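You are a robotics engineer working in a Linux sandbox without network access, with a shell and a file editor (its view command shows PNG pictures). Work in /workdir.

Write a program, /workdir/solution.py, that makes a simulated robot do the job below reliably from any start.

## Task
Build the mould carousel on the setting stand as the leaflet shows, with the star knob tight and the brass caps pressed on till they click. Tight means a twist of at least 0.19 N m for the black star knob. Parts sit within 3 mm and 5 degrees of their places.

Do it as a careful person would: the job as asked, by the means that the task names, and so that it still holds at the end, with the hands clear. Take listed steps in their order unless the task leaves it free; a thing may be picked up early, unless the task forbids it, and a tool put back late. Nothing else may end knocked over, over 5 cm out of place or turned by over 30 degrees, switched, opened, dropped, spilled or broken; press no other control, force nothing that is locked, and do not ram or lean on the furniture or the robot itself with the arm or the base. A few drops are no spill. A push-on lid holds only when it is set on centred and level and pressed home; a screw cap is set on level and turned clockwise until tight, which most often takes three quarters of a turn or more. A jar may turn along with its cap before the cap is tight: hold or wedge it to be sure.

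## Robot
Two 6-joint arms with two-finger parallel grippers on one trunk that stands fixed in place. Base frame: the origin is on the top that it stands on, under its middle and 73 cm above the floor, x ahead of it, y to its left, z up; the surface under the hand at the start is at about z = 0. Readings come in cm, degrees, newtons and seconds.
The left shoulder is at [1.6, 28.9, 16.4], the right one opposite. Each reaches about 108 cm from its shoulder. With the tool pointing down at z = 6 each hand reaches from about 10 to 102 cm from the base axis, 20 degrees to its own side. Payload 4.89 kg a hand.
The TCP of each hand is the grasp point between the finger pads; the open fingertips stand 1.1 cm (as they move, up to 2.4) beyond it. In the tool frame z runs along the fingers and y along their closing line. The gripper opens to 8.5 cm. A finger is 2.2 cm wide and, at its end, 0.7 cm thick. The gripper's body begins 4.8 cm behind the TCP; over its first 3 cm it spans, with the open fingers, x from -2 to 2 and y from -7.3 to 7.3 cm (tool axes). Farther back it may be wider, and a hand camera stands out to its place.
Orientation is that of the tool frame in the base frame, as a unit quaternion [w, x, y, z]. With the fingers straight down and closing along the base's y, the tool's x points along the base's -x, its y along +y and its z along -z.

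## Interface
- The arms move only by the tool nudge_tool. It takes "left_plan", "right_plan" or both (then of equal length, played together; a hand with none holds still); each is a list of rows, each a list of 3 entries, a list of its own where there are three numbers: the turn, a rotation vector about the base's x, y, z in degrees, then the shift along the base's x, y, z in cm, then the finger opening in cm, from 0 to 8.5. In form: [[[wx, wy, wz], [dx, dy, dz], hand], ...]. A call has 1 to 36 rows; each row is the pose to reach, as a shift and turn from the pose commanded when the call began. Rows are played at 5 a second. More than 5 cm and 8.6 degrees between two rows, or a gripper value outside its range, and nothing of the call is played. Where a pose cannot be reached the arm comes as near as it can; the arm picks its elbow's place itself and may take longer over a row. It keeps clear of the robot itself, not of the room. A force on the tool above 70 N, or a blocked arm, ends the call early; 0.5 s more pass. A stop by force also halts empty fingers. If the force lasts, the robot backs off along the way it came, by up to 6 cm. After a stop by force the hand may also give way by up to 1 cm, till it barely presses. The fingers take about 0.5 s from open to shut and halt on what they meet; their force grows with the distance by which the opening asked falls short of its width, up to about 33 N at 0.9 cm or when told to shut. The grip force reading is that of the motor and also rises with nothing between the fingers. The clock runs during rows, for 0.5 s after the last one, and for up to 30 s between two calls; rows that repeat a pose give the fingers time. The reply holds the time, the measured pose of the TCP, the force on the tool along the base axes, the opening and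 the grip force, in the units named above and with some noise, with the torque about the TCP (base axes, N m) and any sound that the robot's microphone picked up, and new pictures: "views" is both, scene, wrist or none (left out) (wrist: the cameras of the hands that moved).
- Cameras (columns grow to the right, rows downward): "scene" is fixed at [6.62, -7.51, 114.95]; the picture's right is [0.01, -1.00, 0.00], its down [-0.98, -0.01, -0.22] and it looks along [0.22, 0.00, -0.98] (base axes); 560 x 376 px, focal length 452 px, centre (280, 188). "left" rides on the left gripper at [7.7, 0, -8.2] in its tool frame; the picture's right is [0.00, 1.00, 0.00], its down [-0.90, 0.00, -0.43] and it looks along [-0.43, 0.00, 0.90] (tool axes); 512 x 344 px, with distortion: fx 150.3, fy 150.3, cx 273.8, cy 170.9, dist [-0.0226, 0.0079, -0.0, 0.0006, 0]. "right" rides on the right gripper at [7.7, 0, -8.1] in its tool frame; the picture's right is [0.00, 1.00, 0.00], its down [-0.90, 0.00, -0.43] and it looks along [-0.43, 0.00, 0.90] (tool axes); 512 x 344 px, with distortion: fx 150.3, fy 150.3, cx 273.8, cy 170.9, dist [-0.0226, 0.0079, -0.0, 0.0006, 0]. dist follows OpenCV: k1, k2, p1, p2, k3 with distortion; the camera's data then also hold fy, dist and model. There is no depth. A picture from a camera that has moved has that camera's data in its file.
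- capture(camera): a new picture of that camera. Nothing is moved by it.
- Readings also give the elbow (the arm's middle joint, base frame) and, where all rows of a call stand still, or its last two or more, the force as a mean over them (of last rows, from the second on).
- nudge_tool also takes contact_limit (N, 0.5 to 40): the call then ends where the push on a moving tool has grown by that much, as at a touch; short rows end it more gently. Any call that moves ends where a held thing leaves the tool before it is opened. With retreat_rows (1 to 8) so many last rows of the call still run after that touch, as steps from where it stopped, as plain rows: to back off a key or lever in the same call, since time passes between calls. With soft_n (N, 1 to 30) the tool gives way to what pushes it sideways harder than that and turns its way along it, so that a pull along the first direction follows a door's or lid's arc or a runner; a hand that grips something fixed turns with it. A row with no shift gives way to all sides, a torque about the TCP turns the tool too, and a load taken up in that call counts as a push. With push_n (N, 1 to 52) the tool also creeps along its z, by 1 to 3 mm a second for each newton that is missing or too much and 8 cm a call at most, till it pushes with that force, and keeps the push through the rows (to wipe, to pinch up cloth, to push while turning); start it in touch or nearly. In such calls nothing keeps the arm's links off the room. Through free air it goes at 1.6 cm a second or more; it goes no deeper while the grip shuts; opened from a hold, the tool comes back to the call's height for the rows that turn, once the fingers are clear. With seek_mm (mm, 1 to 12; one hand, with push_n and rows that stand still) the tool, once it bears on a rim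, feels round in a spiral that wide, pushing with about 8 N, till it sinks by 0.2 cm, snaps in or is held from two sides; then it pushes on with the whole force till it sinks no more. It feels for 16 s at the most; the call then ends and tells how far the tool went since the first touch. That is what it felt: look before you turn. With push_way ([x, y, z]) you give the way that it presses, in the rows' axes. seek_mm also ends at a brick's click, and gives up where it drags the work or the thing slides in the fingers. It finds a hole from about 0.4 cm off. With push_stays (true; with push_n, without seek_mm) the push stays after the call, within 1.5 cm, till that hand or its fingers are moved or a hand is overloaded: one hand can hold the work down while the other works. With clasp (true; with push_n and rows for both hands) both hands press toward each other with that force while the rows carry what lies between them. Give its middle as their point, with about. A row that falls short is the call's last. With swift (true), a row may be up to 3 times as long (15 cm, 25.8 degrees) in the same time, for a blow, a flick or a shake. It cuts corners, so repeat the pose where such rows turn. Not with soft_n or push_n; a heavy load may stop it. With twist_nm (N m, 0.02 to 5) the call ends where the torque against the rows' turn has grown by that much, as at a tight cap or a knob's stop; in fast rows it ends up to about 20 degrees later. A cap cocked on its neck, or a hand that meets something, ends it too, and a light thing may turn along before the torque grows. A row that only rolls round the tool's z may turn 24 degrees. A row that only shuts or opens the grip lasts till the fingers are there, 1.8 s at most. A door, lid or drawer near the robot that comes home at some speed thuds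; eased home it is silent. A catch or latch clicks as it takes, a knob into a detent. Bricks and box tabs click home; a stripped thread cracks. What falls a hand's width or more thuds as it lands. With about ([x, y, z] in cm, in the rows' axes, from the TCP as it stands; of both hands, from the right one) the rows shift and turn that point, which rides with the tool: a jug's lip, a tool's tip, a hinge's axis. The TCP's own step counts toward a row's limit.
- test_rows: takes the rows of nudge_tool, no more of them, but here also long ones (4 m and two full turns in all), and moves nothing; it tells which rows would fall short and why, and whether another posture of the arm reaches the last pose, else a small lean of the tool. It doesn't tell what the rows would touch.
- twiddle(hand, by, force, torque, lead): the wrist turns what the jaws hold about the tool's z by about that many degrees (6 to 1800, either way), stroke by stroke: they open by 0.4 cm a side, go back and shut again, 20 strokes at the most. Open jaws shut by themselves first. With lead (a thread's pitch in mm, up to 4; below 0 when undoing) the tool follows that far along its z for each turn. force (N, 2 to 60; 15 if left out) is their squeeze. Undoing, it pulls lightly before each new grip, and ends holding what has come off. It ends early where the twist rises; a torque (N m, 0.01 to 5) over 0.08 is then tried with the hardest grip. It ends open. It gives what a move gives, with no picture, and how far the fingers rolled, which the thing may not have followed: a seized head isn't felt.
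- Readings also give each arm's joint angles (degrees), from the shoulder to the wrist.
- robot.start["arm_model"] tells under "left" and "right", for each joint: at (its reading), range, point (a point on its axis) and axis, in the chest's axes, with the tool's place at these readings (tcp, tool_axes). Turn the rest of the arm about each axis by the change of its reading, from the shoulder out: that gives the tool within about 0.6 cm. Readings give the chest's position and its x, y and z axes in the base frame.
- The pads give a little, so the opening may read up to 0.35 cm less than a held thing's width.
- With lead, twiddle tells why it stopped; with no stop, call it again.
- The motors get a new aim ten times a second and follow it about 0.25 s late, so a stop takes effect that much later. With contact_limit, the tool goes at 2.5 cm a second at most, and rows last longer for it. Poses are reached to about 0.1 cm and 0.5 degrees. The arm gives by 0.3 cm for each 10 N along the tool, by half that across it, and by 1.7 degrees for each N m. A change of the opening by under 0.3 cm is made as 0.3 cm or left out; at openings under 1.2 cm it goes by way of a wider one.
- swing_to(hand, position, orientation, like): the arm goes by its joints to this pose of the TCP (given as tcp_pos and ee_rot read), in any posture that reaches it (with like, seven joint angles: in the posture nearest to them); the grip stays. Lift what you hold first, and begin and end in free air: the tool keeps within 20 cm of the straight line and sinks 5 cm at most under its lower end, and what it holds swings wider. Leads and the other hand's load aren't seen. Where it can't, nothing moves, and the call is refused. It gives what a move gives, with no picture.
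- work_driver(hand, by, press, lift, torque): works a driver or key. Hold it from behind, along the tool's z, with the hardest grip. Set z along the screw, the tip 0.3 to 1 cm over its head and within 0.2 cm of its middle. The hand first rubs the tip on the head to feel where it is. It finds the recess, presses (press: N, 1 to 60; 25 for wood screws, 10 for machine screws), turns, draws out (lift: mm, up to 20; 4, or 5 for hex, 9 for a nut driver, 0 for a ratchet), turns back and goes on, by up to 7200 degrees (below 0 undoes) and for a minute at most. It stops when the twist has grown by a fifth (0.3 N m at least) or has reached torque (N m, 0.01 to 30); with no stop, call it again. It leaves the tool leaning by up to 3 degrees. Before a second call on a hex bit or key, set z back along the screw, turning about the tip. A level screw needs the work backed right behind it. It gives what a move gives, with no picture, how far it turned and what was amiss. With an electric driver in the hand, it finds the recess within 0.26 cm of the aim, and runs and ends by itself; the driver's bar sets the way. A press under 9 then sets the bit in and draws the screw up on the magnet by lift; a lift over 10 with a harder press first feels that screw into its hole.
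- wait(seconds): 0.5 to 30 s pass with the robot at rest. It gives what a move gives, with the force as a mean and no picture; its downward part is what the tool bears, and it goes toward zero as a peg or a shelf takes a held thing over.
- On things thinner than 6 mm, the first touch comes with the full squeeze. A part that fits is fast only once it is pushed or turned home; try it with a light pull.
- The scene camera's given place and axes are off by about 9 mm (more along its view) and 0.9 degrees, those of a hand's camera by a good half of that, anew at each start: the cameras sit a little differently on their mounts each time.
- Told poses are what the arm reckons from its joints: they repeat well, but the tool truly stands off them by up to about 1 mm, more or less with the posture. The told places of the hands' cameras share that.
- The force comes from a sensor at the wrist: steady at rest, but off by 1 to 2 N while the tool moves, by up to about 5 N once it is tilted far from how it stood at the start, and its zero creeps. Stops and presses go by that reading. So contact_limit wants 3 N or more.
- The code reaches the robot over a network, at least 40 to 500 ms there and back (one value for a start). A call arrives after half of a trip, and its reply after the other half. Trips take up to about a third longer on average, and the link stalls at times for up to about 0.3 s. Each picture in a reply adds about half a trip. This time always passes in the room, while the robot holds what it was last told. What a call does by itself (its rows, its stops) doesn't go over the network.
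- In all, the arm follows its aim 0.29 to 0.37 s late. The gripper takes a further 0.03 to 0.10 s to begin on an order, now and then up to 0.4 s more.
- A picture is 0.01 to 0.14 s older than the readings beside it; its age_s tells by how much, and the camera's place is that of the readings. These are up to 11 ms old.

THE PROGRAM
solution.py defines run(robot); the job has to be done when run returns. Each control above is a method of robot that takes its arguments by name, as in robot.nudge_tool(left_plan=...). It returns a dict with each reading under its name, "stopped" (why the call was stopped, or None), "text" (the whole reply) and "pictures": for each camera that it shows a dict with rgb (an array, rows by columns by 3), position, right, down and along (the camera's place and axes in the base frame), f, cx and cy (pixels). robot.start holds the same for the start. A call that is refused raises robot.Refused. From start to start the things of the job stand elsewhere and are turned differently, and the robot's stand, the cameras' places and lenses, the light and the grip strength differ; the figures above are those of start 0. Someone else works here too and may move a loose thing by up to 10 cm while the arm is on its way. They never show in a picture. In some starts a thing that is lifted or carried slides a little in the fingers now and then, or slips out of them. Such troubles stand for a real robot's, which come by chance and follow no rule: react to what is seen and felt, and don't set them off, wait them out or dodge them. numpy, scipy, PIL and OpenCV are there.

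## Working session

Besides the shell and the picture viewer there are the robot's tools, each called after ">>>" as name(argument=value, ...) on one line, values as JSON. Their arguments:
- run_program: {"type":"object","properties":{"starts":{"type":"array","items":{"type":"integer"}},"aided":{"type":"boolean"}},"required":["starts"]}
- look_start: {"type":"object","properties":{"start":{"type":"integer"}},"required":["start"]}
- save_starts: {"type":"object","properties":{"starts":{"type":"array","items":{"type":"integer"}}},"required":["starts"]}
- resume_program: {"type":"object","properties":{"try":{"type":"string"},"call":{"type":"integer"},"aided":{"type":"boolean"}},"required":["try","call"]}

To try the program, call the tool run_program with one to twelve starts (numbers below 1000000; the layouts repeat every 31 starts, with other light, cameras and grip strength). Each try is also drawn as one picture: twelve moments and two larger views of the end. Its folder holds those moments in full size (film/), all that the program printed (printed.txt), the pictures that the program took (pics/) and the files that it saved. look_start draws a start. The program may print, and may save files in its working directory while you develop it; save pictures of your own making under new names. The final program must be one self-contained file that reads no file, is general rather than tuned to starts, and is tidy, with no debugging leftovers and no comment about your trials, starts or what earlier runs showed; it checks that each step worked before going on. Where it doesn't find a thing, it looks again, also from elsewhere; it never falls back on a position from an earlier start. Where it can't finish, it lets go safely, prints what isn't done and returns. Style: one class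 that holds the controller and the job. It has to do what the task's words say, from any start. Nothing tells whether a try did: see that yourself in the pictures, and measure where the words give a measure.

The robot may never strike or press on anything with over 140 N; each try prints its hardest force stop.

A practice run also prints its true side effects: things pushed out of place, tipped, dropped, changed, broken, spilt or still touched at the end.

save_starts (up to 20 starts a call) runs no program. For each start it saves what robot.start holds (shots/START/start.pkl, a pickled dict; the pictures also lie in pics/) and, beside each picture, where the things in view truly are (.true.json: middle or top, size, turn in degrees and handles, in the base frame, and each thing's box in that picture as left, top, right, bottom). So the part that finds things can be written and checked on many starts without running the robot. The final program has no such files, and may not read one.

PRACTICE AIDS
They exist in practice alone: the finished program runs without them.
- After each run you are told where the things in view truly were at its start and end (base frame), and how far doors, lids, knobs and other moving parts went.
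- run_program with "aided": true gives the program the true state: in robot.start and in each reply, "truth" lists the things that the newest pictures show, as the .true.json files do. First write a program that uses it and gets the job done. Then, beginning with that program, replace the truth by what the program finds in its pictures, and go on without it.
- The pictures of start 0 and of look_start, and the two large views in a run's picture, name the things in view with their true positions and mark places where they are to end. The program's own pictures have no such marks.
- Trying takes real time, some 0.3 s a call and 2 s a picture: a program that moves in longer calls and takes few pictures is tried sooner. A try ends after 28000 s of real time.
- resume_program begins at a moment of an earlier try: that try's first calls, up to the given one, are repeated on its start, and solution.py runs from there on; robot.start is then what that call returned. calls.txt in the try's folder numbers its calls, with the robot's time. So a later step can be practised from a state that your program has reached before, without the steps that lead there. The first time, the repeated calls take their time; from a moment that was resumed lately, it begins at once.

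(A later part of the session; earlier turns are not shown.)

```bash
cd /workdir && cat src/e_pic.py src/f_see.py
```

```text
    # ------------------------------------------------------------------ pictures

    def take_picture(self, hand):
        return self.prepare(hand, self.robot.capture(camera=hand)["pictures"][hand])

    def prepare(self, camera, data):
        """Wraps a picture with its lens data and its colours measured against the table's."""
        left, _, right = np.linalg.svd(np.stack([data["right"], data["down"], data["along"]], 1))
        picture = SimpleNamespace(
            camera=camera, rgb=data["rgb"], told_place=np.array(data["position"], float),
            told_axes=left @ right, focal=np.array([data["f"], data.get("fy", data["f"])]),
            centre=np.array([data["cx"], data["cy"]]) - 0.5, dist=np.array(data.get("dist", np.zeros(5)), float))
        level = np.log(cv2.GaussianBlur(picture.rgb.astype(np.float32), (0, 0), 1.0) + 4)
        green, blue = level[..., 1] - (level[..., 0] + level[..., 2]) / 2, level[..., 2] - level[..., 0]
        lit = level[..., 1] > np.log(28)
        if camera not in self.table_tint:
            counts, greens, blues = np.histogram2d(green[lit], blue[lit], (60, 70), ((-0.2, 0.4), (-0.5, 0.9)))
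            counts = ndimage.gaussian_filter(counts, 1)
            peaks = np.argwhere((counts == ndimage.maximum_filter(counts, 5)) & (counts > 6e-4 * lit.sum()))
            self.table_tint[camera] = greens[peaks[-1, 0]] + 0.005, blues[peaks[-1, 1]] + 0.01
        picture.green, picture.blue = green - self.table_tint[camera][0], blue - self.table_tint[camera][1]
        picture.table = ((np.abs(picture.green) < 0.055) & (np.abs(picture.blue) < 0.11)
                         & (level[..., 1] > np.log(18)))
        picture.tone = np.sqrt(cv2.GaussianBlur(picture.rgb.astype(np.float32), (0, 0), 0.5) + 1)
        picture.clear = self.past_fingers(picture, self.readings[camera + "_gripper_width"])
        return picture

    def past_fingers(self, picture, opening):
        """The pixels that the gripper does not cover."""
        clear = np.pad(np.ones(np.subtract(picture.rgb.shape[:2], 6), bool), 3)
        tip, half = self.fingertip(opening), opening / 2
        blocks = [(1.3, half - 0.2, half + 1.3, tip + 0.3, tip - 3.8),
                  (1.6, half + 0.3, half + 3.4, tip - 3.3, -6), (2.0, 0, 7.3, -4.0, -6)]
        lean = self.turn([0, -25.5, 0]) @ [[0, -1, 0], [1, 0, 0], [0, 0, 1]]
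        in_tool_frame = SimpleNamespace(**{**vars(picture), "told_place": LENS, "told_axes": lean})
        for deep, inner, outer, front, back in blocks:
            for side in (-1, 1):
                clear &= ~self.covered(in_tool_frame, np.array(
                    [[x, side * y, z] for x in (-deep, deep) for y in (inner, outer) for z in (front, back)]))
        return clear

    def covered(self, picture, corners):
        """The pixels that a convex body with these corners covers."""
        pixels = self.project(picture, corners)
        hull = cv2.convexHull(pixels[pixels[:, 0] > -999].astype(np.int32))
        return cv2.fillConvexPoly(np.zeros(picture.rgb.shape[:2], np.uint8), hull, 1) > 0

    def camera_pose(self, picture, mount=None):
        mount = self.mount[picture.camera] if mount is None else mount
        return picture.told_place + picture.told_axes @ mount[:3], picture.told_axes @ self.turn(mount[3:])

    def project(self, picture, points, mount=None):
        """Pixels (column, row) of points; far off the picture for points beside or behind the lens."""
        place, axes = self.camera_pose(picture, mount)
        local = (points - place) @ axes
        depth = np.maximum(local[..., 2], 0.3 * np.linalg.norm(local, axis=-1) + 1e-6)
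        x, y = local[..., 0] / depth, local[..., 1] / depth
        k1, k2, p1, p2, k3 = picture.dist
        r2 = x * x + y * y
        gain = 1 + r2 * (k1 + r2 * (k2 + r2 * k3))
        bent = np.stack([x * gain + 2 * p1 * x * y + p2 * (r2 + 2 * x * x),
                         y * gain + 2 * p2 * x * y + p1 * (r2 + 2 * y * y)], -1)
        return np.where((depth == local[..., 2])[..., None], bent * picture.focal + picture.centre, -999)

    def back_project(self, picture, pixels, height):
        """The points at this height that these pixels show."""
        place, axes = self.camera_pose(picture)
        flat = ((np.reshape(pixels, (-1, 1, 2)) - picture.centre) / picture.focal).astype(float)
        flat = cv2.undistortPoints(flat, np.eye(3), picture.dist)[:, 0]
        rays = np.column_stack([flat, np.ones(len(flat))]) @ axes.T
        return place + rays * (height - place[2]) / np.minimum(rays[:, 2:], -1e-3)

    @staticmethod
    def sample(image, pixels, outside=0.0):
        """The image's values at these pixels."""
        flat = np.reshape(pixels, (-1, 2)).astype(np.float32)
        padded = np.resize(flat, (len(flat) // 1024 + 1, 1024, 2))
        values = cv2.remap(np.asarray(image, np.float32), padded, None, cv2.INTER_LINEAR,
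                           borderValue=(outside,) * 4)
        return values.reshape(-1, *image.shape[2:])[:len(flat)].reshape(pixels.shape[:-1] + image.shape[2:])

    def find_walls(self, pictures):
        """The walls stand at the far and the right edge of the table."""
        xs, ys = np.arange(0, 110, 0.25), np.arange(-130, 20, 0.25)
        ground = np.stack(np.broadcast_arrays(xs[:, None], ys, 0), -1)
        seen = np.zeros(ground.shape[:2], bool)
        for picture in pictures:
            table = ndimage.binary_opening(picture.table, np.ones((5, 5)))
            place = self.camera_pose(picture)[0]
            near = np.linalg.norm(ground[..., :2] - place[:2], axis=-1) < 1.3 * place[2]
            seen |= near & (self.sample(table, self.project(picture, ground)) > 0.5)
        regions = ndimage.label(seen)[0]
        seen = regions == 1 + np.bincount(regions.ravel())[1:].argmax()
        self.back_wall = xs[np.flatnonzero(seen.sum(1) > 30)[-1]]
        self.side_wall = ys[np.flatnonzero(seen.sum(0) > 60)[0]]

    # ------------------------------------------------------------------ outlines

    @classmethod
    @cache
    def outline(cls, kind):
        """Points, tangents (anticlockwise from above) and roles of a thing's edges, in its own frame."""
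        def loop(radius, z, role, count, centre=np.zeros(3), dip=0.0):
            angles = np.arange(count) * 360 / count + np.array([[0], [0.01]])
            radii = radius - dip * (1 + np.cos(np.radians(6 * angles))) / 2
            here, onward = centre + z * UP + radii[..., None] * cls.heading(angles)
            return here, onward - here, np.full(count, role)

        def polygon(corners, role, count):
            shares = np.linspace(0.04, 0.96, count)[:, None]
            sides = list(zip(corners, np.roll(corners, -1, 0)))
            return (np.vstack([a + shares * (b - a) for a, b in sides]),
                    np.repeat([b - a for a, b in sides], count, 0), np.full(4 * count, role))

        part = PARTS.get(kind)
        if kind == "leaflet":
            slope = np.radians(LEAFLET_SLOPE)
            rise = LEAFLET_LENGTH * np.array([np.cos(slope), 0, np.sin(slope)])
            half = np.array([0, LEAFLET_WIDTH / 2, 0])
            loops = [polygon(np.array([half, -half, rise - half, rise + half]), MARK, 30)]
        elif kind == "stand":
            corners = part.foot * cls.heading(np.arange(45, 360, 90.0))
            loops = [polygon(corners + part.height * UP, TOP_EDGE, 14), polygon(corners, BOTTOM_EDGE, 7),
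                     loop(DISC_RADIUS, DISC_TOP, MARK, 48)]
        elif kind == "plate":
            loops = [loop(part.top, part.height, TOP_EDGE, 72), loop(part.foot, 0, BOTTOM_EDGE, 24),
                     loop(0.95, HUB_HEIGHT, MARK, 16)]
            loops += [loop(0.33, part.height, MARK, 16, INDEX_CIRCLE * cls.heading(a)) for a in FIFTHS + 36]
        elif kind == "knob":
            loops = [loop(part.top, KNOB_RIM, TOP_EDGE, 72, dip=KNOB_DIP),
                     loop(part.foot, KNOB_UNDERSIDE, BOTTOM_EDGE, 72, dip=KNOB_DIP),
                     loop(KNOB_HUB, 0, BOTTOM_EDGE, 36), loop(STUD_RADIUS, 0, UNDER_MARK, 12)]
        else:
            loops = [loop(part.top, CAP_RIM if kind == "cap" else part.height, TOP_EDGE, 48),
                     loop(part.foot - 0.06, 0.08, BOTTOM_EDGE, 32), loop(part.bore or CAP_SOCKET, 0, UNDER_MARK, 20)]
            if part.bore:
                loops.append(loop(part.bore, part.height, MARK, 24 if part.bore > 0.5 else 12))
        points, tangents, roles = (np.concatenate(column) for column in zip(*loops))
        return points, tangents / np.linalg.norm(tangents, axis=1, keepdims=True), roles

    def flanks(self, foot, radius, flare, heights, eye):
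        """Points and tangents of the two lines that bound an upright cone or rod, as seen from eye."""
        x, y, z = eye - foot
        cosine = (radius - flare * z) / max(np.hypot(x, y), 1e-6)
        sides = [-1, 1] if abs(cosine) < 1 else []
        angles = np.arctan2(y, x) + np.repeat(sides, len(heights)) * np.arccos(np.clip(cosine, -1, 1))
        outward = self.heading(np.degrees(angles))
        tangents = UP - flare * outward
        return foot + radius * outward + np.tile(heights, len(sides))[:, None] * tangents, tangents

    def visible_edges(self, kind, eye):
        """Points, tangents, roles and silhouette flags of the edges that face an eye, in the thing's own frame."""
        if kind == "carousel":
            pieces = [self.visible_edges("plate", eye)]
            for thing in self.fitted:
                if thing.pin is not None:
                    offset = (PIN_CIRCLE * self.heading(FIFTHS[thing.pin])
                              + (PARTS[thing.kind].seat - PARTS["plate"].seat) * UP)
                    points, *rest = self.visible_edges(thing.kind, eye - offset)
                    pieces.append((points + offset, *rest))
            return [np.concatenate(column) for column in zip(*pieces)]
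        part = PARTS.get(kind)
        flare = (part.foot - part.top) / part.height if kind == "cup" else 0.0
        points, tangents, roles = self.outline(kind)
        side = ((np.cross(tangents, UP) + flare * UP) * (eye - points)).sum(1) > 0
        face = (eye[2] > points[:, 2]) == np.isin(roles, (TOP_EDGE, MARK))
        rim = np.isin(roles, (TOP_EDGE, BOTTOM_EDGE))
        shown = face | (side & rim) | (kind == "leaflet")
        pieces = [(points[shown], tangents[shown], roles[shown], (rim & (face != side))[shown])]
        rods = []
        if kind == "plate":
            rods = [(foot, PIN_RADIUS, np.arange(0.8, 5, 0.6)) for foot in PIN_CIRCLE * self.heading(FIFTHS)]
        elif kind in ("sleeve", "cup", "cap"):
            rods = [(np.zeros(3), part.foot, np.arange(0.25, part.height - 0.2, 0.3))]
        elif kind == "knob":
            rods = [(np.zeros(3), KNOB_HUB, np.arange(0.15, KNOB_UNDERSIDE, 0.15)),
                    (np.zeros(3), part.foot - 0.05, np.arange(KNOB_UNDERSIDE + 0.15, KNOB_RIM, 0.2))]
        for foot, radius, heights in rods:
            points, tangents = self.flanks(foot, radius, flare, heights, eye)
            pieces.append((points, tangents, np.full(len(points), FLANK), np.full(len(points), kind != "plate")))
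        points, *rest = (np.concatenate(column) for column in zip(*pieces))
        shown = np.ones(len(points), bool)
        if kind == "knob" and eye[2] > KNOB_RIM:
            under = np.maximum(KNOB_UNDERSIDE - points[:, 2:], 0) / (eye[2] - points[:, 2:])
            shown = (under[:, 0] == 0) | (np.hypot(*(points + under * (eye - points)).T[:2]) > part.foot)
        return [column[shown] for column in (points, *rest)]

    def trace(self, picture, kind, place, axes):
        """The edges that a picture can show of a thing at this pose: own points, pixels, outward normals."""
        own, tangents, roles, silhouette = self.visible_edges(kind, (self.camera_pose(picture)[0] - place) @ axes)
        points = place + own @ axes.T
        pixels = self.project(picture, points)
        along = self.project(picture, points + 0.01 * tangents @ axes.T) - pixels
        normals = along[:, ::-1] * [-1, 1] / (np.linalg.norm(along, axis=1, keepdims=True) + 1e-9)
        normals *= np.sign((normals * (pixels - self.project(picture, points.mean(0)))).sum(1, keepdims=True))
        shown = self.sample(picture.clear, pixels) > 0.5
        return SimpleNamespace(own=own[shown], pixels=pixels[shown], normals=normals[shown],
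                               silhouette=silhouette[shown], roles=roles[shown], share=shown.mean())

    def edge_strength(self, picture, pixels, normals, reach=0.7):
        """How sharply the colour changes across these edge points, from 0 to 1."""
        inner, outer = (self.sample(picture.tone, pixels + side * reach * normals) for side in (-1, 1))
        step = np.linalg.norm(inner - outer, axis=-1)
        return step / (step + 2.0)

    def fit(self, pictures, kind, place, axes, moves):
        """The pose near the given one whose outline lies best on the pictures' edges.

        Each row of moves is a shift and a turn: the largest change that is tried in that way.
        """
        moves = np.array(moves, float)
        ticks = {1: 21, 2: 11, 3: 9, 4: 7}[len(moves)]
        grid = np.stack(np.meshgrid(*[np.linspace(-1, 1, ticks)] * len(moves)), -1).reshape(-1, len(moves))
        for _ in range(9):
            changes = grid @ moves
            places, frames = place + changes[:, :3], self.turn(changes[:, 3:]) @ axes
            score, widest = -1e-6 * np.abs(grid).sum(1), 0.0
            for picture in pictures:
                edges = self.trace(picture, kind, place, axes)
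                if len(edges.own) < 8:
                    continue
                pixels = self.project(picture, places[:, None] + edges.own @ frames.transpose(0, 2, 1))
                across = np.abs(((pixels - edges.pixels) * edges.normals).sum(-1))
                stride = np.median(across.max(0)) / (ticks - 1)
                score += self.edge_strength(picture, pixels, edges.normals, np.clip(stride, 0.7, 6)).sum(1)
                widest = max(widest, stride)
            place, axes = places[score.argmax()], frames[score.argmax()]
            if widest < 0.04:
                break
            moves *= 2.8 / (ticks - 1)
        return place, axes

    def fit_resting(self, pictures, kind, place, yaw, span, swing=0.0, tilt=0):
        """Place and yaw of a thing at this tilt, searched within span and swing."""
        axes = self.frame(yaw, tilt)
        lever = PARTS[kind].height / 2 * axes[:, 2] if tilt else np.zeros(3)
        moves = [[span, 0, 0, 0, 0, 0], [0, span, 0, 0, 0, 0]]
        if swing:
            moves.append([*np.cross(lever, np.radians(swing) * UP), 0, 0, swing])
        place, axes = self.fit(pictures, kind, place, axes, moves)
        return place, self.yaw_of(axes)

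    @staticmethod
    def coloured(picture, kind):
        low_green, high_green, low_blue, high_blue = PARTS[kind].colour
        return ((picture.green > low_green) & (picture.green < high_green)
                & (picture.blue > low_blue) & (picture.blue < high_blue))

    def face(self, thing):
        """Points on a thing's top face, or within its body when it has fallen."""
        part = PARTS[thing.kind]
        own = (part.height * (0.7 if thing.tilt else 1) * UP
               + (part.top + part.bore) / 2 * self.heading(np.arange(0, 360, 20.0)))
        return thing.place + own @ self.frame(thing.yaw, thing.tilt).T

    def looks_like(self, picture, thing, expected, lost=False):
        """Whether the picture shows this thing; an expected one may be hemmed in, and so may a lost one by the stand."""
        kind, part, place, axes = thing.kind, PARTS[thing.kind], thing.place, self.frame(thing.yaw, thing.tilt)
        by_stand = (expected or lost) and np.hypot(*(place - self.stand.place)[:2]) < PARTS["plate"].foot + 1.5
        edges = self.trace(picture, kind, place, axes)
        if edges.share < (0.6 if expected else 0.8):
            return False
        pixels, normals = edges.pixels[edges.silhouette], edges.normals[edges.silhouette]
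        colour = self.coloured(picture, kind)
        band = max(2.8, 0.3 * picture.focal[0] / np.linalg.norm(place - self.camera_pose(picture)[0]))
        face, around = self.project(picture, self.face(thing)), pixels + band * normals
        bright = picture.tone.mean(2)
        if kind == "knob" or (expected and thing.tilt):
            colour |= bright < (0.86 if expected else 0.75) * np.median(self.sample(bright, around))
        if not (self.sample(colour, face).mean() > (0.5 if expected else 0.7)
                and self.sample(colour, pixels - 1.5 * normals).mean() > (0.35 if expected else 0.5)
                and (by_stand or self.sample(picture.table, around).mean() > (0.25 if expected else 0.55))
                and self.sample(colour, around).mean() < (0.6 if expected else 0.3)
                and np.median(self.edge_strength(picture, pixels, normals)) > 0.17):
            return False
        shade = np.log(np.median(self.sample(bright, pixels - 1.5 * normals))
                       / np.median(self.sample(bright, pixels + 2 * band * normals)))
        if thing.tilt:
            return kind != "knob" or shade < -0.08
        middle = self.project(picture, place + part.height * UP + 0.1 * self.heading(FIFTHS))
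        hole = np.log(np.median(self.sample(bright, face)) / self.sample(bright, middle).mean())
        if kind == "knob":
            lobed = self.match(picture, kind, place, axes, TOP_EDGE) - self.match(
                picture, kind, place, self.frame(thing.yaw + 30), TOP_EDGE)
            return shade < -0.08 and (expected or hole < 0.08) and lobed > 0.075
        if part.bore:
            dark = hole > 0.04 or kind == "collar" or self.sample(colour, middle).mean() < 0.6
            return dark and self.match(picture, kind, place, axes, MARK) > 0.2
        return {"plate": shade > 0.05, "stand": shade < 0.05}.get(kind, True)

    def likeness(self, pictures, thing):
        """How well a thing's outline, the table just outside it and a cap's dark socket agree with the pictures."""
        total, axes = 0.0, self.frame(thing.yaw, thing.tilt)
        for picture in pictures:
            edges = self.trace(picture, thing.kind, thing.place, axes)
            if edges.silhouette.any():
                pixels, normals = edges.pixels[edges.silhouette], edges.normals[edges.silhouette]
                outside, inside = (self.sample(picture.table, pixels + side * normals).mean() for side in (2, -2))
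                total += self.edge_strength(picture, edges.pixels, edges.normals).mean() + 0.3 * (outside - inside)
            sight = thing.place - self.camera_pose(picture)[0]
            if thing.kind == "cap" and edges.share > 0.8 and sight @ axes[:, 2] > 0.12 * np.linalg.norm(sight):
                rings = thing.place + np.multiply.outer([0.2, 0.75], self.heading(np.arange(0, 360, 30.0))) @ axes.T
                socket, face = self.sample(picture.tone.mean(2), self.project(picture, rings))
                total += np.clip(np.log(np.median(face) / np.quantile(socket, 0.25)) - 0.03, -0.1, 0.2)
        return total

    def match(self, picture, kind, place, axes, role):
        """The mean strength of the picture's edges under these edges of a thing."""
        edges = self.trace(picture, kind, place, axes)
        strength = self.edge_strength(picture, edges.pixels, edges.normals)[edges.roles == role]
        return strength.mean() if len(strength) else 0.0

    def spot(self, picture, kinds, lost=()):
        """The things of these kinds that the picture shows; lost kinds may have fallen over or lie on the plate."""
        lens = self.camera_pose(picture)[0]
        reach = min(1.2 * lens[2] + 10, 50)
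        found = []

        def worth_a_look(kind, spot):
            return (np.linalg.norm(spot[:2] - lens[:2]) < reach - 4 and not self.hidden(picture, spot, kind)
                    and all(one.kind != kind or np.linalg.norm(self.middle(one) - spot) > 2 for one in found))

        for kind in kinds:
            for thing in self.loose:
                if thing.kind == kind and thing.votes > 1 and worth_a_look(kind, self.middle(thing)):
                    seen = self.settle([picture], kind, self.middle(thing), thing.tilt, [thing.yaw])
                    if self.looks_like(picture, seen, np.linalg.norm(seen.place - thing.place) < 0.6):
                        found.append(seen)
            spots = self.patches(picture, kind, 0.0, reach)
            if kind in lost:
                spots = self.by_the_stand(picture, kind, spots, reach)
            for spot in spots:
                if worth_a_look(kind, spot):
                    fits = [self.settle([picture], kind, spot, tilt)
                            for tilt in [0, *(FALLEN.get(kind, ()) if kind in lost else ())]]
                    fits = [seen for seen in fits if self.looks_like(picture, seen, False, kind in lost)]
                    found += sorted(fits, key=lambda seen: -self.likeness([picture], seen))[:1]
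        for seen in found:
            seen.picture, seen.distance = picture, np.linalg.norm(seen.place - lens)
        return found

    def patches(self, picture, kind, level, reach):
        """The spots at this level over which the picture shows a patch of this part's colour and size."""
        part, lens, cell = PARTS[kind], self.camera_pose(picture)[0], 0.25
        xs = np.arange(max(lens[0] - reach, -8), min(lens[0] + reach, self.back_wall + 3), cell)
        ys = np.arange(max(lens[1] - reach, self.side_wall - 3), lens[1] + reach, cell)
        ground = np.stack(np.broadcast_arrays(xs[:, None], ys, level), -1)
        colour = self.sample(self.coloured(picture, kind) & picture.clear,
                             self.project(picture, ground + 0.65 * part.height * UP))
        radius = part.top + 0.7 if kind == "stand" else (part.foot + part.top) / 2
        half = int((radius + 1.2) / cell)
        away = cell * np.hypot(*np.mgrid[-half:half + 1, -half:half + 1])
        body = (away < 0.9 * radius) & (away > max(part.bore if part.height < 2 else 0, radius - 2.5))
        around = (away > radius + 0.4) & (away < radius + 1.2)
        response = cv2.filter2D(colour, -1, body / body.sum() - around / around.sum(), borderType=cv2.BORDER_CONSTANT)
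        return ground[(response == ndimage.maximum_filter(response, 15)) & (response > 0.4)]

    def by_the_stand(self, picture, kind, spots, reach):
        """Adds the patches on the stand's foot, and on its disc or the fitted plate, to those on the table."""
        part = PARTS[kind]
        level, radius = (PARTS["ring"].seat, PARTS["plate"].foot) if self.plate() else (DISC_TOP, DISC_RADIUS)
        low, high = (self.patches(picture, kind, height, reach) for height in (PARTS["stand"].height, level))
        spots = np.vstack([spots[self.foot_distance(spots) > 0], low[self.foot_distance(low) <= 0],
                           high[np.hypot(*(high - self.stand.place).T[:2]) < radius]])
        gaps = [self.post_distance(spots + 0.6 * part.height * UP, *post) for post in self.posts(self.loose)]
        return spots[np.min(gaps, 0) > 0.3 * min(part.foot, part.height)]

    def settle(self, pictures, kind, spot, tilt=0, yaws=range(0, 360, 40)):
        """The thing of this kind and tilt that fits the pictures best, with its middle about over spot."""
        lying, fits = 0 < tilt < 180, []
        for yaw in yaws if lying else [0.0]:
            place = self.foot_for(kind, spot, yaw, tilt)
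            span = 0.5 + 0.15 * PARTS[kind].height + 0.6 * (kind == "stand")
            swing = 22 if lying else {"knob": 30, "stand": 45}.get(kind, 0)
            if kind == "plate":
                place = self.fit_resting(pictures, kind, place, yaw, 1.5)[0]
                yaw = self.yaw_of(self.fit(pictures, kind, place, np.eye(3), [[0, 0, 0, 0, 0, 36]])[1])
                span, swing = 0.2, 3
            place, yaw = self.fit_resting(pictures, kind, place, yaw, span, swing, tilt)
            fits.append(SimpleNamespace(kind=kind, place=place, yaw=yaw, tilt=tilt))
        return max(fits, key=lambda seen: self.likeness(pictures, seen)) if lying else fits[0]

    def hidden(self, picture, place, kind):
        """Whether the leaflet or the carousel is between the camera and this place."""
        lens = self.camera_pose(picture)[0]
        sight = np.linspace(place + PARTS[kind].height * UP, lens, 100)
        if self.leaflet is not None and (self.room_distance(sight) < 0).any():
            return True
        if self.stand is None:
            return False
        return any((self.post_distance(sight, *post) < 0).any() for post in self.posts(self.loose) if post[2] > 1)
```

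```bash
cd /workdir && cat src/g_world.py src/h_pick.py
```

```text
    # ------------------------------------------------------------------ what stands where

    @staticmethod
    def group(sightings, within):
        """Sorts sightings into lists that each show one thing, the nearest sighting first."""
        groups = []
        for sighting in sorted(sightings, key=lambda one: one.distance):
            for group in groups:
                if group[0].kind == sighting.kind and np.linalg.norm(group[0].place - sighting.place) < within:
                    group.append(sighting)
                    break
            else:
                groups.append([sighting])
        return groups

    def calibrate(self, hand, sightings):
        """Finds how a camera sits on its mount, from the same parts seen in many of its pictures."""
        sightings = [one for one in sightings if one.picture.camera == hand]
        for within in (2.6, 1.2, 0.6):
            for one in sightings:
                one.pixel = self.project(one.picture, one.place + PARTS[one.kind].height * UP)
            groups = [group for group in self.group(sightings, within)
                      if len(group) > 1 and PARTS[group[0].kind].bore]
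            heights = [PARTS[group[0].kind].height for group in groups]

            def misfit(values):
                tops = np.column_stack([values[6:].reshape(-1, 2), heights])
                return np.concatenate([0.3 * values[:6]] + [
                    self.project(one.picture, top, values[:6]) - one.pixel
                    for group, top in zip(groups, tops) for one in group])

            first = np.concatenate([self.mount[hand]] + [group[0].place[:2] for group in groups])
            self.mount[hand] = least_squares(misfit, first, loss="cauchy", f_scale=within / 3, max_nfev=20).x[:6]
            for one in sightings:
                place = self.back_project(one.picture, one.pixel, PARTS[one.kind].height)[0] * [1, 1, 0]
                one.place = self.fit_resting([one.picture], one.kind, place, one.yaw, 0.25)[0]

    def find_leaflet(self, pictures):
        """Place and yaw of the leaflet that leans behind the stand, or None."""
        slope = np.radians(LEAFLET_SLOPE)
        rise = np.array([np.cos(slope), 0, np.sin(slope)])
        half = LEAFLET_WIDTH / 2
        rim = np.array([[0, y, 0] for y in np.linspace(-half + 1, half - 1, 12)]
                       + [length * rise + [0, y, 0] for y in (-half, half) for length in np.arange(2, 24, 4)])
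        inward = np.array([rise] * 12 + [[0, 1, 0]] * 6 + [[0, -1, 0]] * 6)
        x, y, yaw = (v.ravel() for v in np.meshgrid(
            np.arange(6, 30, 1.0), np.arange(-16, 17, 1.0), np.arange(-15, 16, 3.0)))
        places, frames = self.stand.place + np.column_stack([x, y, 0 * x]), self.turn(yaw[:, None] * UP)
        score = 0.0
        for picture in pictures:
            paper = ~picture.table & picture.clear & (picture.tone.mean(2) > np.median(picture.tone))
            inner, outer = (self.project(picture, places[:, None] + (rim + side * inward) @ frames.transpose(0, 2, 1))
                            for side in (1.0, -1.0))
            score += (self.sample(paper, inner) * self.sample(picture.table, outer)).sum(1)
        if score.max() < 20:
            return None
        place, yaw = self.fit_resting(pictures, "leaflet", places[score.argmax()], yaw[score.argmax()], 1.0, 3.0)
        return SimpleNamespace(place=place, yaw=yaw)

    def carve(self, picture):
        """Strikes out the space through which the picture shows the bare table."""
        points = self.unseen_origin + np.argwhere(self.unseen)
        rays = points - self.camera_pose(picture)[0]
        lengths = np.linalg.norm(rays, axis=1)
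        bare = ndimage.binary_closing(picture.table, np.ones((2, 2))) & picture.clear
        gap = self.sample(ndimage.distance_transform_edt(bare), self.project(picture, points))
        self.unseen[self.unseen] = (gap < 1 + 0.55 * picture.focal[0] / lengths) | (rays[:, 2] > -0.35 * lengths)

    def map_clutter(self):
        """Whatever may stand on the table and is neither a part nor the stand, the leaflet or the robot."""
        ground = self.unseen_origin + np.insert(np.indices(self.unseen.shape[:2]), 2, 0, 0).transpose(1, 2, 0)
        known = [(*SHOULDER[:2] * MIRROR[hand][:2], 15) for hand in HANDS] + [(0, 0, 11)]
        known += [(*self.middle(thing)[:2], self.extent(thing)[0] + 1.8) for thing in self.loose + [self.stand]]
        self.unseen[self.room_distance(ground) < 2.5] = False
        for x, y, radius in known:
            self.unseen[np.hypot(ground[..., 0] - x, ground[..., 1] - y) < radius] = False
        self.unseen = np.logical_and.accumulate(self.unseen, axis=2)
        self.clutter = cKDTree(np.vstack([self.unseen_origin + np.argwhere(self.unseen), -99 * UP]))

    def posts(self, ignore=()):
        """Upright cylinders (x, y, radius, bottom, top) that cover the parts and the stand above its foot."""
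        x, y, _ = self.stand.place
        posts = [(x, y, DISC_RADIUS, 0, DISC_TOP), (x, y, SPINDLE_RADIUS, 0, SPINDLE_TOP), (x, y, STUD_RADIUS, 0, STUD_TOP),
                 (*(self.stand.place + INDEX_CIRCLE * self.heading(self.stand.index))[:2], 0.25, 0, INDEX_TOP)]
        for thing in self.loose + self.fitted:
            if any(thing is other for other in ignore):
                continue
            x, y, bottom = self.middle(thing)
            radius, height = self.extent(thing)
            if thing.kind == "cup" and not thing.tilt:
                posts.append((x, y, (radius + PARTS["cup"].top) / 2, bottom, bottom + height))
                height /= 2
            posts.append((x, y, radius, bottom, bottom + height))
            if thing.kind == "plate":
                posts.append((x, y, HUB_RADIUS, bottom, bottom + HUB_HEIGHT))
                posts += [(*pin[:2], PIN_RADIUS, bottom, bottom + PIN_HEIGHT)
                          for pin in thing.place + PIN_CIRCLE * self.heading(thing.yaw + FIFTHS)]
        return posts

    def by_plate(self, thing):
        """Whether a loose part is on or under the fitted plate."""
        away = np.hypot(*(self.middle(thing) - self.stand.place)[:2])
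        return self.plate() is not None and away < PARTS["plate"].foot + self.extent(thing)[0]

    def overhung(self, thing):
        return self.by_plate(thing) and self.middle(thing)[2] < PARTS["plate"].seat

    def notice(self, picture, lost=()):
        """Brings the list of loose parts up to date with a picture; gives the parts that it shows."""
        shown = []
        kinds = [kind for kind in COUNTS if sum(thing.kind == kind for thing in self.fitted) < COUNTS[kind]]
        for seen in self.spot(picture, kinds, lost):
            near = [thing for thing in self.loose if thing.kind == seen.kind
                    and np.linalg.norm(self.middle(thing) - self.middle(seen)) < 1.6 * PARTS[thing.kind].foot]
            thing = near[0] if near else SimpleNamespace(kind=seen.kind, votes=0, tilt=None)
            if not near:
                self.loose.append(thing)
            if thing.tilt != seen.tilt:
                thing.tilt, thing.distance, thing.doubtful = seen.tilt, np.inf, True
            if (seen.distance < max(thing.distance, 22)
                    or np.linalg.norm(thing.place - seen.place) > 0.025 * seen.distance):
                thing.place, thing.yaw, thing.distance = seen.place, seen.yaw, seen.distance
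            thing.votes = max(thing.votes, 0) + (2 if seen.distance < 27 else 1)
            shown.append(thing)
        self.loose = [thing for thing in self.loose
                      if any(thing is other for other in shown) or not self.gone(picture, thing)]
        self.map_clutter()
        return shown

    def gone(self, picture, thing):
        """Whether the picture shows bare table where this part was."""
        return self.sample(picture.table & picture.clear, self.project(picture, self.face(thing))).mean() > 0.6

    def find_index_pin(self, pictures):
        """The direction from the spindle to the red pin, which stands square to the stand's foot."""
        angles = self.stand.yaw + np.arange(0, 360, 45.0)
        points = (self.stand.place + INDEX_CIRCLE * self.heading(angles)[:, None]
                  + np.linspace(DISC_TOP + 0.4, INDEX_TOP - 0.2, 5)[:, None] * UP)
        redness = sum(self.sample(-(picture.green + picture.blue / 2) * picture.clear,
                                  self.project(picture, points)).mean(1) for picture in pictures)
        return angles[redness.argmax()]

    def gather(self, sightings):
        """Takes the stand and the loose parts from the sightings of many pictures."""
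        things = [SimpleNamespace(kind=group[0].kind, place=np.median([one.place for one in group[:5]], 0),
                                  yaw=group[0].yaw, tilt=0, distance=group[0].distance, votes=len(group),
                                  doubtful=len(group) < 3)
                  for group in self.group(sightings, 1.5)]
        things.sort(key=lambda thing: -thing.votes)
        self.loose = []
        for thing in things:
            if thing.kind == "stand":
                self.stand = self.stand or SimpleNamespace(**vars(thing), index=0.0)
            elif self.missing(thing.kind) > 0:
                if all(np.linalg.norm(thing.place - other.place) > 2.2 for other in self.loose):
                    self.loose.append(thing)

    def missing(self, kind):
        return COUNTS[kind] - sum(thing.kind == kind and thing.votes > 0 for thing in self.loose + self.fitted)

    def survey(self):
        """Looks over the whole table from above, then at the stand from close by with each hand."""
        pictures = [self.prepare(hand, self.robot.start["pictures"][hand]) for hand in HANDS]
        self.find_walls(pictures)
        sightings = []
        for shift, turn in ((0, 0), (6, 120), (-6, 240)):
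            for hand, x, from_wall, yaw in SURVEY_VIEWS:
                y = self.side_wall + from_wall if from_wall else SHOULDER[1] + 14
                picture = self.go_and_look(hand, [x + shift, y + shift], yaw + turn, UNSURVEYED_HEIGHT + 5)
                if picture:
                    pictures.append(picture)
                    sightings += self.spot(picture, PARTS)
            for hand in HANDS:
                self.calibrate(hand, sightings)
            self.gather(sightings)
            if self.stand:
                break
        else:
            raise Setback("the setting stand was not found")
        self.find_walls(pictures)
        self.leaflet = self.find_leaflet(pictures[2:])
        self.unseen_origin = np.array([-2, self.side_wall + 1, 0.6])
        self.unseen = np.ones((int(self.back_wall + 2), int(90 - self.side_wall), int(UNSURVEYED_HEIGHT)), bool)
        for picture in pictures:
            self.carve(picture)
        self.map_clutter()
        close = {}
        for hand in HANDS:
            close[hand] = self.circle(hand, self.stand.place, STUD_TOP + 6)
            sightings += [one for picture in close[hand] for one in self.spot(picture, COUNTS)]
            self.calibrate(hand, sightings)
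        self.gather(sightings)
        for hand in HANDS:
            self.spindle[hand], self.stand.yaw = self.fit_resting(
                close[hand], "stand", self.stand.place, self.stand.yaw, 0.6, 3.0)
        self.stand.place = np.mean(list(self.spindle.values()), 0)
        self.stand.index = self.find_index_pin(close["left"] + close["right"])

    def circle(self, hand, spot, height):
        """Pictures of a spot from three sides, so that the camera's errors cancel."""
        pictures = [self.go_and_look(hand, spot, yaw, height) for yaw in (-120, 0, 120)]
        return [picture for picture in pictures if picture]

    def looker(self, spot):
        """The hand that is best placed to look at a spot."""
        return min(HANDS, key=lambda hand: 12 * self.parked(hand)
                   + abs(np.linalg.norm(spot[:2] - (SHOULDER * MIRROR[hand])[:2]) - 55))

    def examine(self, thing):
        """Finds from three sides whether a part is there, and whether it stands, lies or is upside down."""
        kind, spot = thing.kind, self.middle(thing)
        pictures = self.circle(self.looker(spot), spot, spot[2] + PARTS[kind].hold + self.rise(kind) + 5)
        pictures = [picture for picture in pictures if not self.hidden(picture, spot, kind)]
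        for _ in range(2):
            fits = [self.settle(pictures, kind, spot, tilt) for tilt in [0, *FALLEN.get(kind, ())]]
            best = max(fits, key=lambda seen: self.likeness(pictures, seen))
            if np.linalg.norm(self.middle(best) - spot) < 0.6:
                break
            spot = self.middle(best)
        agreeing = sum(self.looks_like(picture, best, True) for picture in pictures)
        vars(thing).update(vars(best), distance=20.0, doubtful=False, votes=4 * (2 * agreeing >= max(len(pictures), 1)))
        self.note("examined", kind, thing.place, thing.yaw, thing.tilt, agreeing, len(pictures), np.array([self.likeness(pictures, seen) for seen in fits]))

    def settle_doubts(self):
        """Examines the doubtful parts, as long as some of their kind are not accounted for."""
        for thing in sorted(self.loose, key=lambda one: -one.votes):
            if thing.doubtful and COUNTS[thing.kind] > sum(
                    one.kind == thing.kind and one.votes > 0 and not one.doubtful for one in self.loose + self.fitted):
                if self.overhung(thing):
                    thing.doubtful = False
                else:
                    self.examine(thing)
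        sure = [thing for thing in self.loose if thing.votes > 0 and not thing.doubtful]
        self.loose = sure + [thing for thing in self.loose if not self.by_plate(thing) and all(
            np.linalg.norm(self.middle(thing) - self.middle(one)) > self.extent(one)[0] + 1 for one in sure)]

    def search(self, kind, near):
        """Looks for a part of this kind round a place, under the plate and all over the table, till one more is known."""
        missing = self.missing(kind)
        xs, ys = np.arange(8, self.back_wall, 24), np.arange(self.side_wall + 12, self.stand.place[1] + 55, 24)
        spots = np.stack(np.meshgrid(xs, ys), -1).reshape(-1, 2)
        views = [(spot, self.random.uniform(0, 360), 21) for spot in spots]
        views += [(self.stand.place[:2] + 19 * self.heading(angle)[:2], angle + self.random.choice([-115, 115]), 10)
                  for angle in np.arange(0, 360, 60) + self.random.uniform(0, 60)]
        views.sort(key=lambda view: np.linalg.norm(view[0] - near[:2]))
        first = self.random.uniform(0, 120)
        for spot, yaw, height in [(near[:2], first + turn, 21) for turn in (0, 120, 240)] + views:
            picture = self.go_and_look(self.looker(spot), spot, yaw, height)
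            if picture:
                self.carve(picture)
                self.notice(picture, [kind])
            missing = max(missing, self.missing(kind))
            if self.missing(kind) < missing:
                return

    # ------------------------------------------------------------------ taking and carrying

    def load_spheres(self, hand):
        """Spheres in the tool frame that cover what the hand holds, or None."""
        if self.held is None or self.held.hand != hand:
            return None
        part = PARTS[self.held.thing.kind]
        size = min(max(part.height / 2, 0.7), 1.2)
        rim = (part.foot - 0.7 * size) * self.heading(np.linspace(0, 360, int(4 * part.foot) + 1)[1:])
        centres = np.vstack([rim + z * UP for z in np.arange(0.6 * size, part.height + 0.1, 1.4 * size)])
        if self.held.thing.kind == "plate":
            centres = np.vstack([centres, 0.45 * rim + 0.4 * UP]
                                + [PIN_CIRCLE * self.heading(FIFTHS) + z * UP for z in (2.5, 4.5, 6.5)])
        return np.column_stack([self.held.offset + centres @ self.held.axes.T, np.full(len(centres), size)])

    def grip_point(self, kind, axes):
        """Where a part's foot lies in the tool frame when it is taken standing, with these tool axes."""
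        part, lean = PARTS[kind], axes[..., 2, 0]
        along = -FINGER_HALF_WIDTH * np.clip(1.5 * lean, -0.8, 0.8)
        drop = part.hold + np.abs(lean) * (FINGER_HALF_WIDTH - np.abs(along))
        tip = np.stack([along, 0 * along, self.fingertip(part.width) + 0 * along], -1)
        onward = np.cross(axes[..., :, 1], UP) * np.sign(lean)[..., None]
        deeper = 0.3 * min(part.height, 3) * lean[..., None] ** 2 * np.einsum("...ij,...i->...j", axes, onward)
        return tip - drop[..., None] * axes[..., 2, :] + deeper

    def turning_grip(self, kind, tilts, pitches):
        """Where a fallen part's foot lies in the tool frame, for fingers that clear the table at both tilts."""
        angles = np.radians(np.stack(pitches, -1))
        ups = np.stack([np.sin(angles), -np.cos(angles)], -1)
        heights = (ups[..., 1] * self.fingertip(PARTS[kind].width) - FINGER_HALF_WIDTH * np.abs(ups[..., 0])
                   + [np.subtract(*self.posture(kind, tilt)) for tilt in tilts])
        return np.insert(np.linalg.solve(ups, heights[..., None])[..., 0], 1, 0.0, axis=-1)

    @staticmethod
    def rise(kind):
        """How far over its grip the hand looks at a part."""
        return (PIN_HEIGHT if kind == "plate" else PARTS[kind].height) - PARTS[kind].hold + 3.5

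    def rate(self, hand, tcp, axes, opening, shifts, ignore):
        """The cost of rows of poses from which the hand has to get to all these shifts; inf where it can't."""
        joints = self.joints_for(hand, tcp, axes)
        spare = np.where(np.isfinite(joints).all(1), 1.2, -1.0)
        for shift in shifts:
            free = spare > 0
            shifted = self.joints_for(hand, (tcp + shift)[free], axes[free])
            spare[free] = np.minimum(spare[free], self.clearance(hand, shifted, opening, ignore))
        stretch = np.maximum(0.6 - joints[:, 2], 0)
        return np.where(spare > 0, 3 * (1.2 - spare) + 0.3 * np.abs(joints[:, 5]) + 4 * stretch, np.inf)

    def failures_like(self, tcp, axes):
        """For rows of poses, how often the hand has had a setback at about this pose."""
        return sum((np.linalg.norm(tcp - failed_tcp, axis=1) < 3) & (np.abs(axes - failed_axes).max((1, 2)) < 0.5)
                   for failed_tcp, failed_axes in self.failed_poses)

    def best_grip(self, hand, thing, leaning, liked=None, finely=False):
        """The best way for this hand to take a part, and the tilt and the tool's pitch at which to put it down.

        A fallen part is taken so that a change of pitch stands it up, or lays it down if it is upside down.
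        """
        kind, tilt = thing.kind, thing.tilt
        period = 180 if 0 < tilt < 180 else {"plate": 36, "knob": 60}.get(kind, 2.5 if finely else 15)
        turns, pitches = (v.ravel() for v in np.meshgrid(
            np.arange(0, 360, period), TURNING_PITCHES if tilt or finely else PITCHES if leaning else [0]))
        axes = self.tool(thing.yaw + turns + 30 * (period == 60), pitches)
        yaws, after, goal, feet = thing.yaw + 0 * turns, pitches, 0, thing.place
        if tilt:
            goal = min(FALLEN[kind]) if tilt == 180 else 0
            backward = pitches > TURNING_PITCHES.mean() if tilt == 180 or kind == "sleeve" else turns == 0
            yaws = thing.yaw + turns + np.where(backward, 0, 180)
            after = pitches + np.where(backward, goal - tilt, tilt - goal)
            offsets = self.turning_grip(kind, (tilt, goal), (pitches, after))
            feet = self.foot_for(kind, self.middle(thing), yaws, tilt)
        else:
            offsets = self.grip_point(kind, axes)
        turnable = (np.abs(after - TURNING_PITCHES.mean()) <= np.ptp(TURNING_PITCHES) / 2) | (not tilt)
        tcp = feet - np.einsum("nij,nj->ni", axes, offsets)
        cost = self.rate(hand, tcp, axes, PARTS[kind].width + 2 * FINGER_GAP,
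                         np.linspace(0.2 * UP, self.rise(kind) * UP, 4), [thing])
        if self.overhung(thing):
            cost += np.inf
        cost += np.abs(pitches + after - 2 * TURNING_PITCHES.mean() * bool(tilt)) / 24 + 6 * ~turnable
        cost += 9 * self.failures_like(tcp, axes)
        if liked is not None:
            cost -= 1.5 * (np.abs(axes - liked).max((1, 2)) < 0.1)
        best = cost.argmin()
        if np.isinf(cost[best]) and leaning and not finely:
            return self.best_grip(hand, thing, leaning, liked, True)
        return SimpleNamespace(cost=cost[best], tcp=tcp[best], axes=axes[best], yaw=yaws[best], offset=offsets[best],
                               tilt=goal if turnable[best] else tilt, pitch=(after if turnable[best] else pitches)[best])

    def take(self, hand, thing, leaning):
        """Looks at a part from close above, takes it and lifts it."""
        kind, width, lift, liked = thing.kind, PARTS[thing.kind].width, self.rise(thing.kind) * UP, None
        for _ in range(4):
            grip = self.best_grip(hand, thing, leaning, liked)
            if np.isinf(grip.cost):
                raise Setback(f"no room to take the {kind}")
            tcp, axes = self.pose(hand)
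            if liked is not None and np.linalg.norm(grip.tcp + lift - tcp) < 1.2 and np.abs(grip.axes - axes).max() < 0.1:
                break
            self.opening[hand] = width + 2 * FINGER_GAP
            self.last_seen, self.trying = thing.place, (grip.tcp, grip.axes)
            self.travel(hand, grip.tcp + lift, grip.axes)
            if not any(thing is shown for shown in self.notice(self.take_picture(hand))) or thing.doubtful:
                thing.votes -= 4
                raise Setback(f"the {kind} is not where it was seen")
            liked = grip.axes
        else:
            raise Setback(f"the {kind} does not keep its place")
        self.go(hand, grip.tcp + lift, grip.axes, 0.1)
        if self.lower(hand, self.pose(hand)[0][2] - grip.tcp[2]):
            self.slide(hand, lift)
            thing.votes -= 2
            raise Setback(f"the fingers met something on the way to the {kind}")
        self.set_fingers(hand, width - 1.3)
        if not self.gripping(hand, kind):
            self.set_fingers(hand, width + 2 * FINGER_GAP)
            self.slide(hand, lift)
            thing.votes -= 2
            raise Setback(f"the fingers did not close on the {kind}")
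        picture = self.take_picture(hand)
        tcp, axes = self.pose(hand)
        place = np.append((tcp + axes @ grip.offset)[:2], thing.place[2])
        swing = 4.0 if kind in ("plate", "knob") and not thing.tilt else 0.0
        place, yaw = self.fit_resting([picture], kind, place, grip.yaw, 0.25, swing, thing.tilt)
        seen = axes.T @ (place - tcp)
        self.held = SimpleNamespace(hand=hand, thing=thing, offset=seen * [1, 0, 1], aside=seen[1], tilt=grip.tilt,
                                    pitch=grip.pitch, axes=axes.T @ self.frame(yaw, thing.tilt), seating=None)
        self.loose, self.trying = [other for other in self.loose if other is not thing], None
        if self.slide(hand, lift, step=2.0)["stopped"] or not self.gripping(hand, kind):
            raise Setback(f"the {kind} did not come up with the hand")

    def gripping(self, hand, kind):
        return -0.6 < self.readings[hand + "_gripper_width"] - PARTS[kind].width < 0.65

    def foot(self):
        """Where the held part's foot is."""
        tcp, axes = self.pose(self.held.hand)
        return tcp + axes @ self.held.offset

    def let_go(self, lift):
        """Opens the fingers and rises; gives the part, at the place where it was left."""
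        hand, thing = self.held.hand, self.held.thing
        thing.place, thing.yaw = self.foot(), self.yaw_of(self.pose(hand)[1] @ self.held.axes)
        self.held = None
        self.set_fingers(hand, PARTS[thing.kind].width + 1.2)
        self.slide(hand, lift * UP, step=2.5)
        return thing

    def free_spots(self, kind, near):
        """Places on the table with room round them for a part and a hand, the nearest and roomiest first."""
        xs, ys = np.arange(14, self.back_wall - 10, 3.0), np.arange(self.side_wall + 12, 50, 3.0)
        spots = np.stack(np.broadcast_arrays(xs[:, None], ys, 0.0), -1).reshape(-1, 3)
        room = np.minimum(self.things_distance(spots + 0.3 * UP), self.room_distance(spots) - 4) - PARTS[kind].foot
        headroom = np.minimum(self.things_distance(spots + 12 * UP), self.room_distance(spots + 12 * UP))
        free = (room > 1.5) & (np.linalg.norm(spots - self.stand.place, axis=1) > CLEAR_RADIUS + 3)
        cost = np.linalg.norm(spots - near, axis=1) - 6 * np.minimum(room, 5) - 5 * np.minimum(headroom, 11)
        return spots[free][np.argsort(cost[free])]

    def set_aside(self, taker):
        """Puts the held part on the table, as upright as the grip allows, where this hand can take it well."""
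        hand, kind, tilt = self.held.hand, self.held.thing.kind, self.held.tilt
        lift, rest = self.rise(kind), self.posture(kind, tilt)[0]
        axes = self.tool(np.arange(0, 360, 20.0), self.held.pitch)
        for spot in self.free_spots(kind, self.foot() * [1, 1, 0])[:150]:
            tcp = spot + rest * UP - axes @ self.held.offset
            cost = self.rate(hand, tcp, axes, PARTS[kind].width + 1.2, (0.5 * UP, lift * UP), ())
            there = SimpleNamespace(kind=kind, place=spot + rest * UP, tilt=tilt,
                                    yaw=self.yaw_of(axes[cost.argmin()] @ self.held.axes))
            if cost.min() < 4 and self.best_grip(taker, there, False).cost < 2:
                break
        else:
            raise Setback(f"no free spot for the {kind}")
        self.travel(hand, tcp[cost.argmin()] + lift * UP, axes[cost.argmin()])
        self.lower(hand, self.foot()[2] - rest + 0.1)
        if not self.gripping(hand, kind):
            raise Setback(f"the {kind} has left the fingers")
        thing = self.let_go(lift)
        thing.place[2], thing.distance, thing.doubtful, thing.tilt = rest, np.inf, bool(thing.tilt), tilt
        self.loose.append(thing)

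    def huddle(self, thing):
        """A loose part and those that all but touch it."""
        return [other for other in self.loose if np.linalg.norm(self.middle(other) - self.middle(thing))
                < self.extent(thing)[0] + self.extent(other)[0] + 1.5]

    def best_shove(self, hand, thing):
        """The best way for this hand's shut fingers to push a part to a place with more room."""
        middle, radius, touching = self.middle(thing), self.extent(thing)[0], self.huddle(thing)
        yaws, pitches, turns, lengths = (v.ravel() for v in np.meshgrid(
            np.arange(0, 360, 15), (-40, -20, 0, 20, 40, 55, 65, 72), (0, 70, 90, 110, 180, 250, 270, 290), (5, 9)))
        axes, ways = self.tool(yaws, pitches), self.heading(yaws + turns)
        along, lean = axes[:, :, 2], np.abs(axes[:, 2, :1])
        tips = middle - (radius + 1.7) * ways + 0.8 * along * [1, 1, 0] + (0.25 + FINGER_HALF_WIDTH * lean) * UP
        tcp, sweep, back = tips - self.fingertip(0) * along, (lengths[:, None] + 1) * ways, -7 * along
        track = middle + 0.4 * UP + np.linspace(0 * ways, lengths[:, None] * ways, 6)
        gaps = np.minimum(self.things_distance(track, touching), self.room_distance(track))
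        ends = track[[0, -1]] * [1, 1, 0]
        before, room = np.min([*(self.things_distance(ends + z * UP, touching) for z in (0.4, 5.3, 12)),
                               self.room_distance(ends) - 4,
                               np.linalg.norm(ends - SHOULDER * MIRROR[hand] * [1, 1, 0], axis=2) - 18], 0)
        cost = (2 * np.maximum(8 - room, 0) + np.abs(pitches) / 40 + 1.5 * (turns % 180 == 0) + 0.2 * lengths
                + 9 * self.failures_like(tcp, axes))
        cost[(gaps.min(0) < min(gaps[0, 0], PARTS[thing.kind].foot) - 0.4) | (room < before + 1)] = np.inf
        coming = [share * back for share in (0, 0.33, 0.67, 1)]
        going = [share * sweep + out * back for share in (0.33, 0.67, 1) for out in (0, 0.5, 1)]
        for shifts, ignore in ((coming, ()), (going, touching)):
            left = np.isfinite(cost)
            cost[left] += self.rate(hand, tcp[left], axes[left], 0.0, [shift[left] for shift in shifts], ignore) / 2
        best = cost.argmin()
        return SimpleNamespace(cost=cost[best], hand=hand, thing=thing, tcp=tcp[best], axes=axes[best],
                               sweep=sweep[best], back=back[best])

    def shove(self, thing):
        """Pushes a part out of a place where it cannot be taken, and looks where it has got to."""
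        huddle = [one for one in self.huddle(thing) if one.kind != "plate" or one is thing]
        plan = min((self.best_shove(hand, one) for one in huddle for hand in HANDS),
                   key=lambda one: one.cost + 6 * (one.thing is not thing))
        self.note("shove", thing.kind, self.middle(thing), plan.cost, plan.hand, self.middle(plan.thing), plan.sweep, plan.back)
        self.last_seen = thing.place
        if np.isinf(plan.cost):
            thing.votes -= 4
            raise Setback(f"no room to take the {thing.kind}")
        self.failed_poses.append((plan.tcp, plan.axes))
        self.opening[plan.hand] = 0.0
        self.travel(plan.hand, plan.tcp + plan.back, plan.axes)
        self.go(plan.hand, plan.tcp + plan.back, plan.axes, 0.1)
        if not self.slide(plan.hand, -plan.back, step=0.4, contact_limit=6)["stopped"]:
            self.slide(plan.hand, plan.sweep, step=0.3, contact_limit=10)
        self.slide(plan.hand, plan.back - 0.05 * plan.sweep, step=1.5)
        self.loose = [other for other in self.loose if not any(other is one for one in huddle)]
        self.opening[plan.hand] = 8.5
        self.search(thing.kind, self.middle(thing) + plan.sweep)
```

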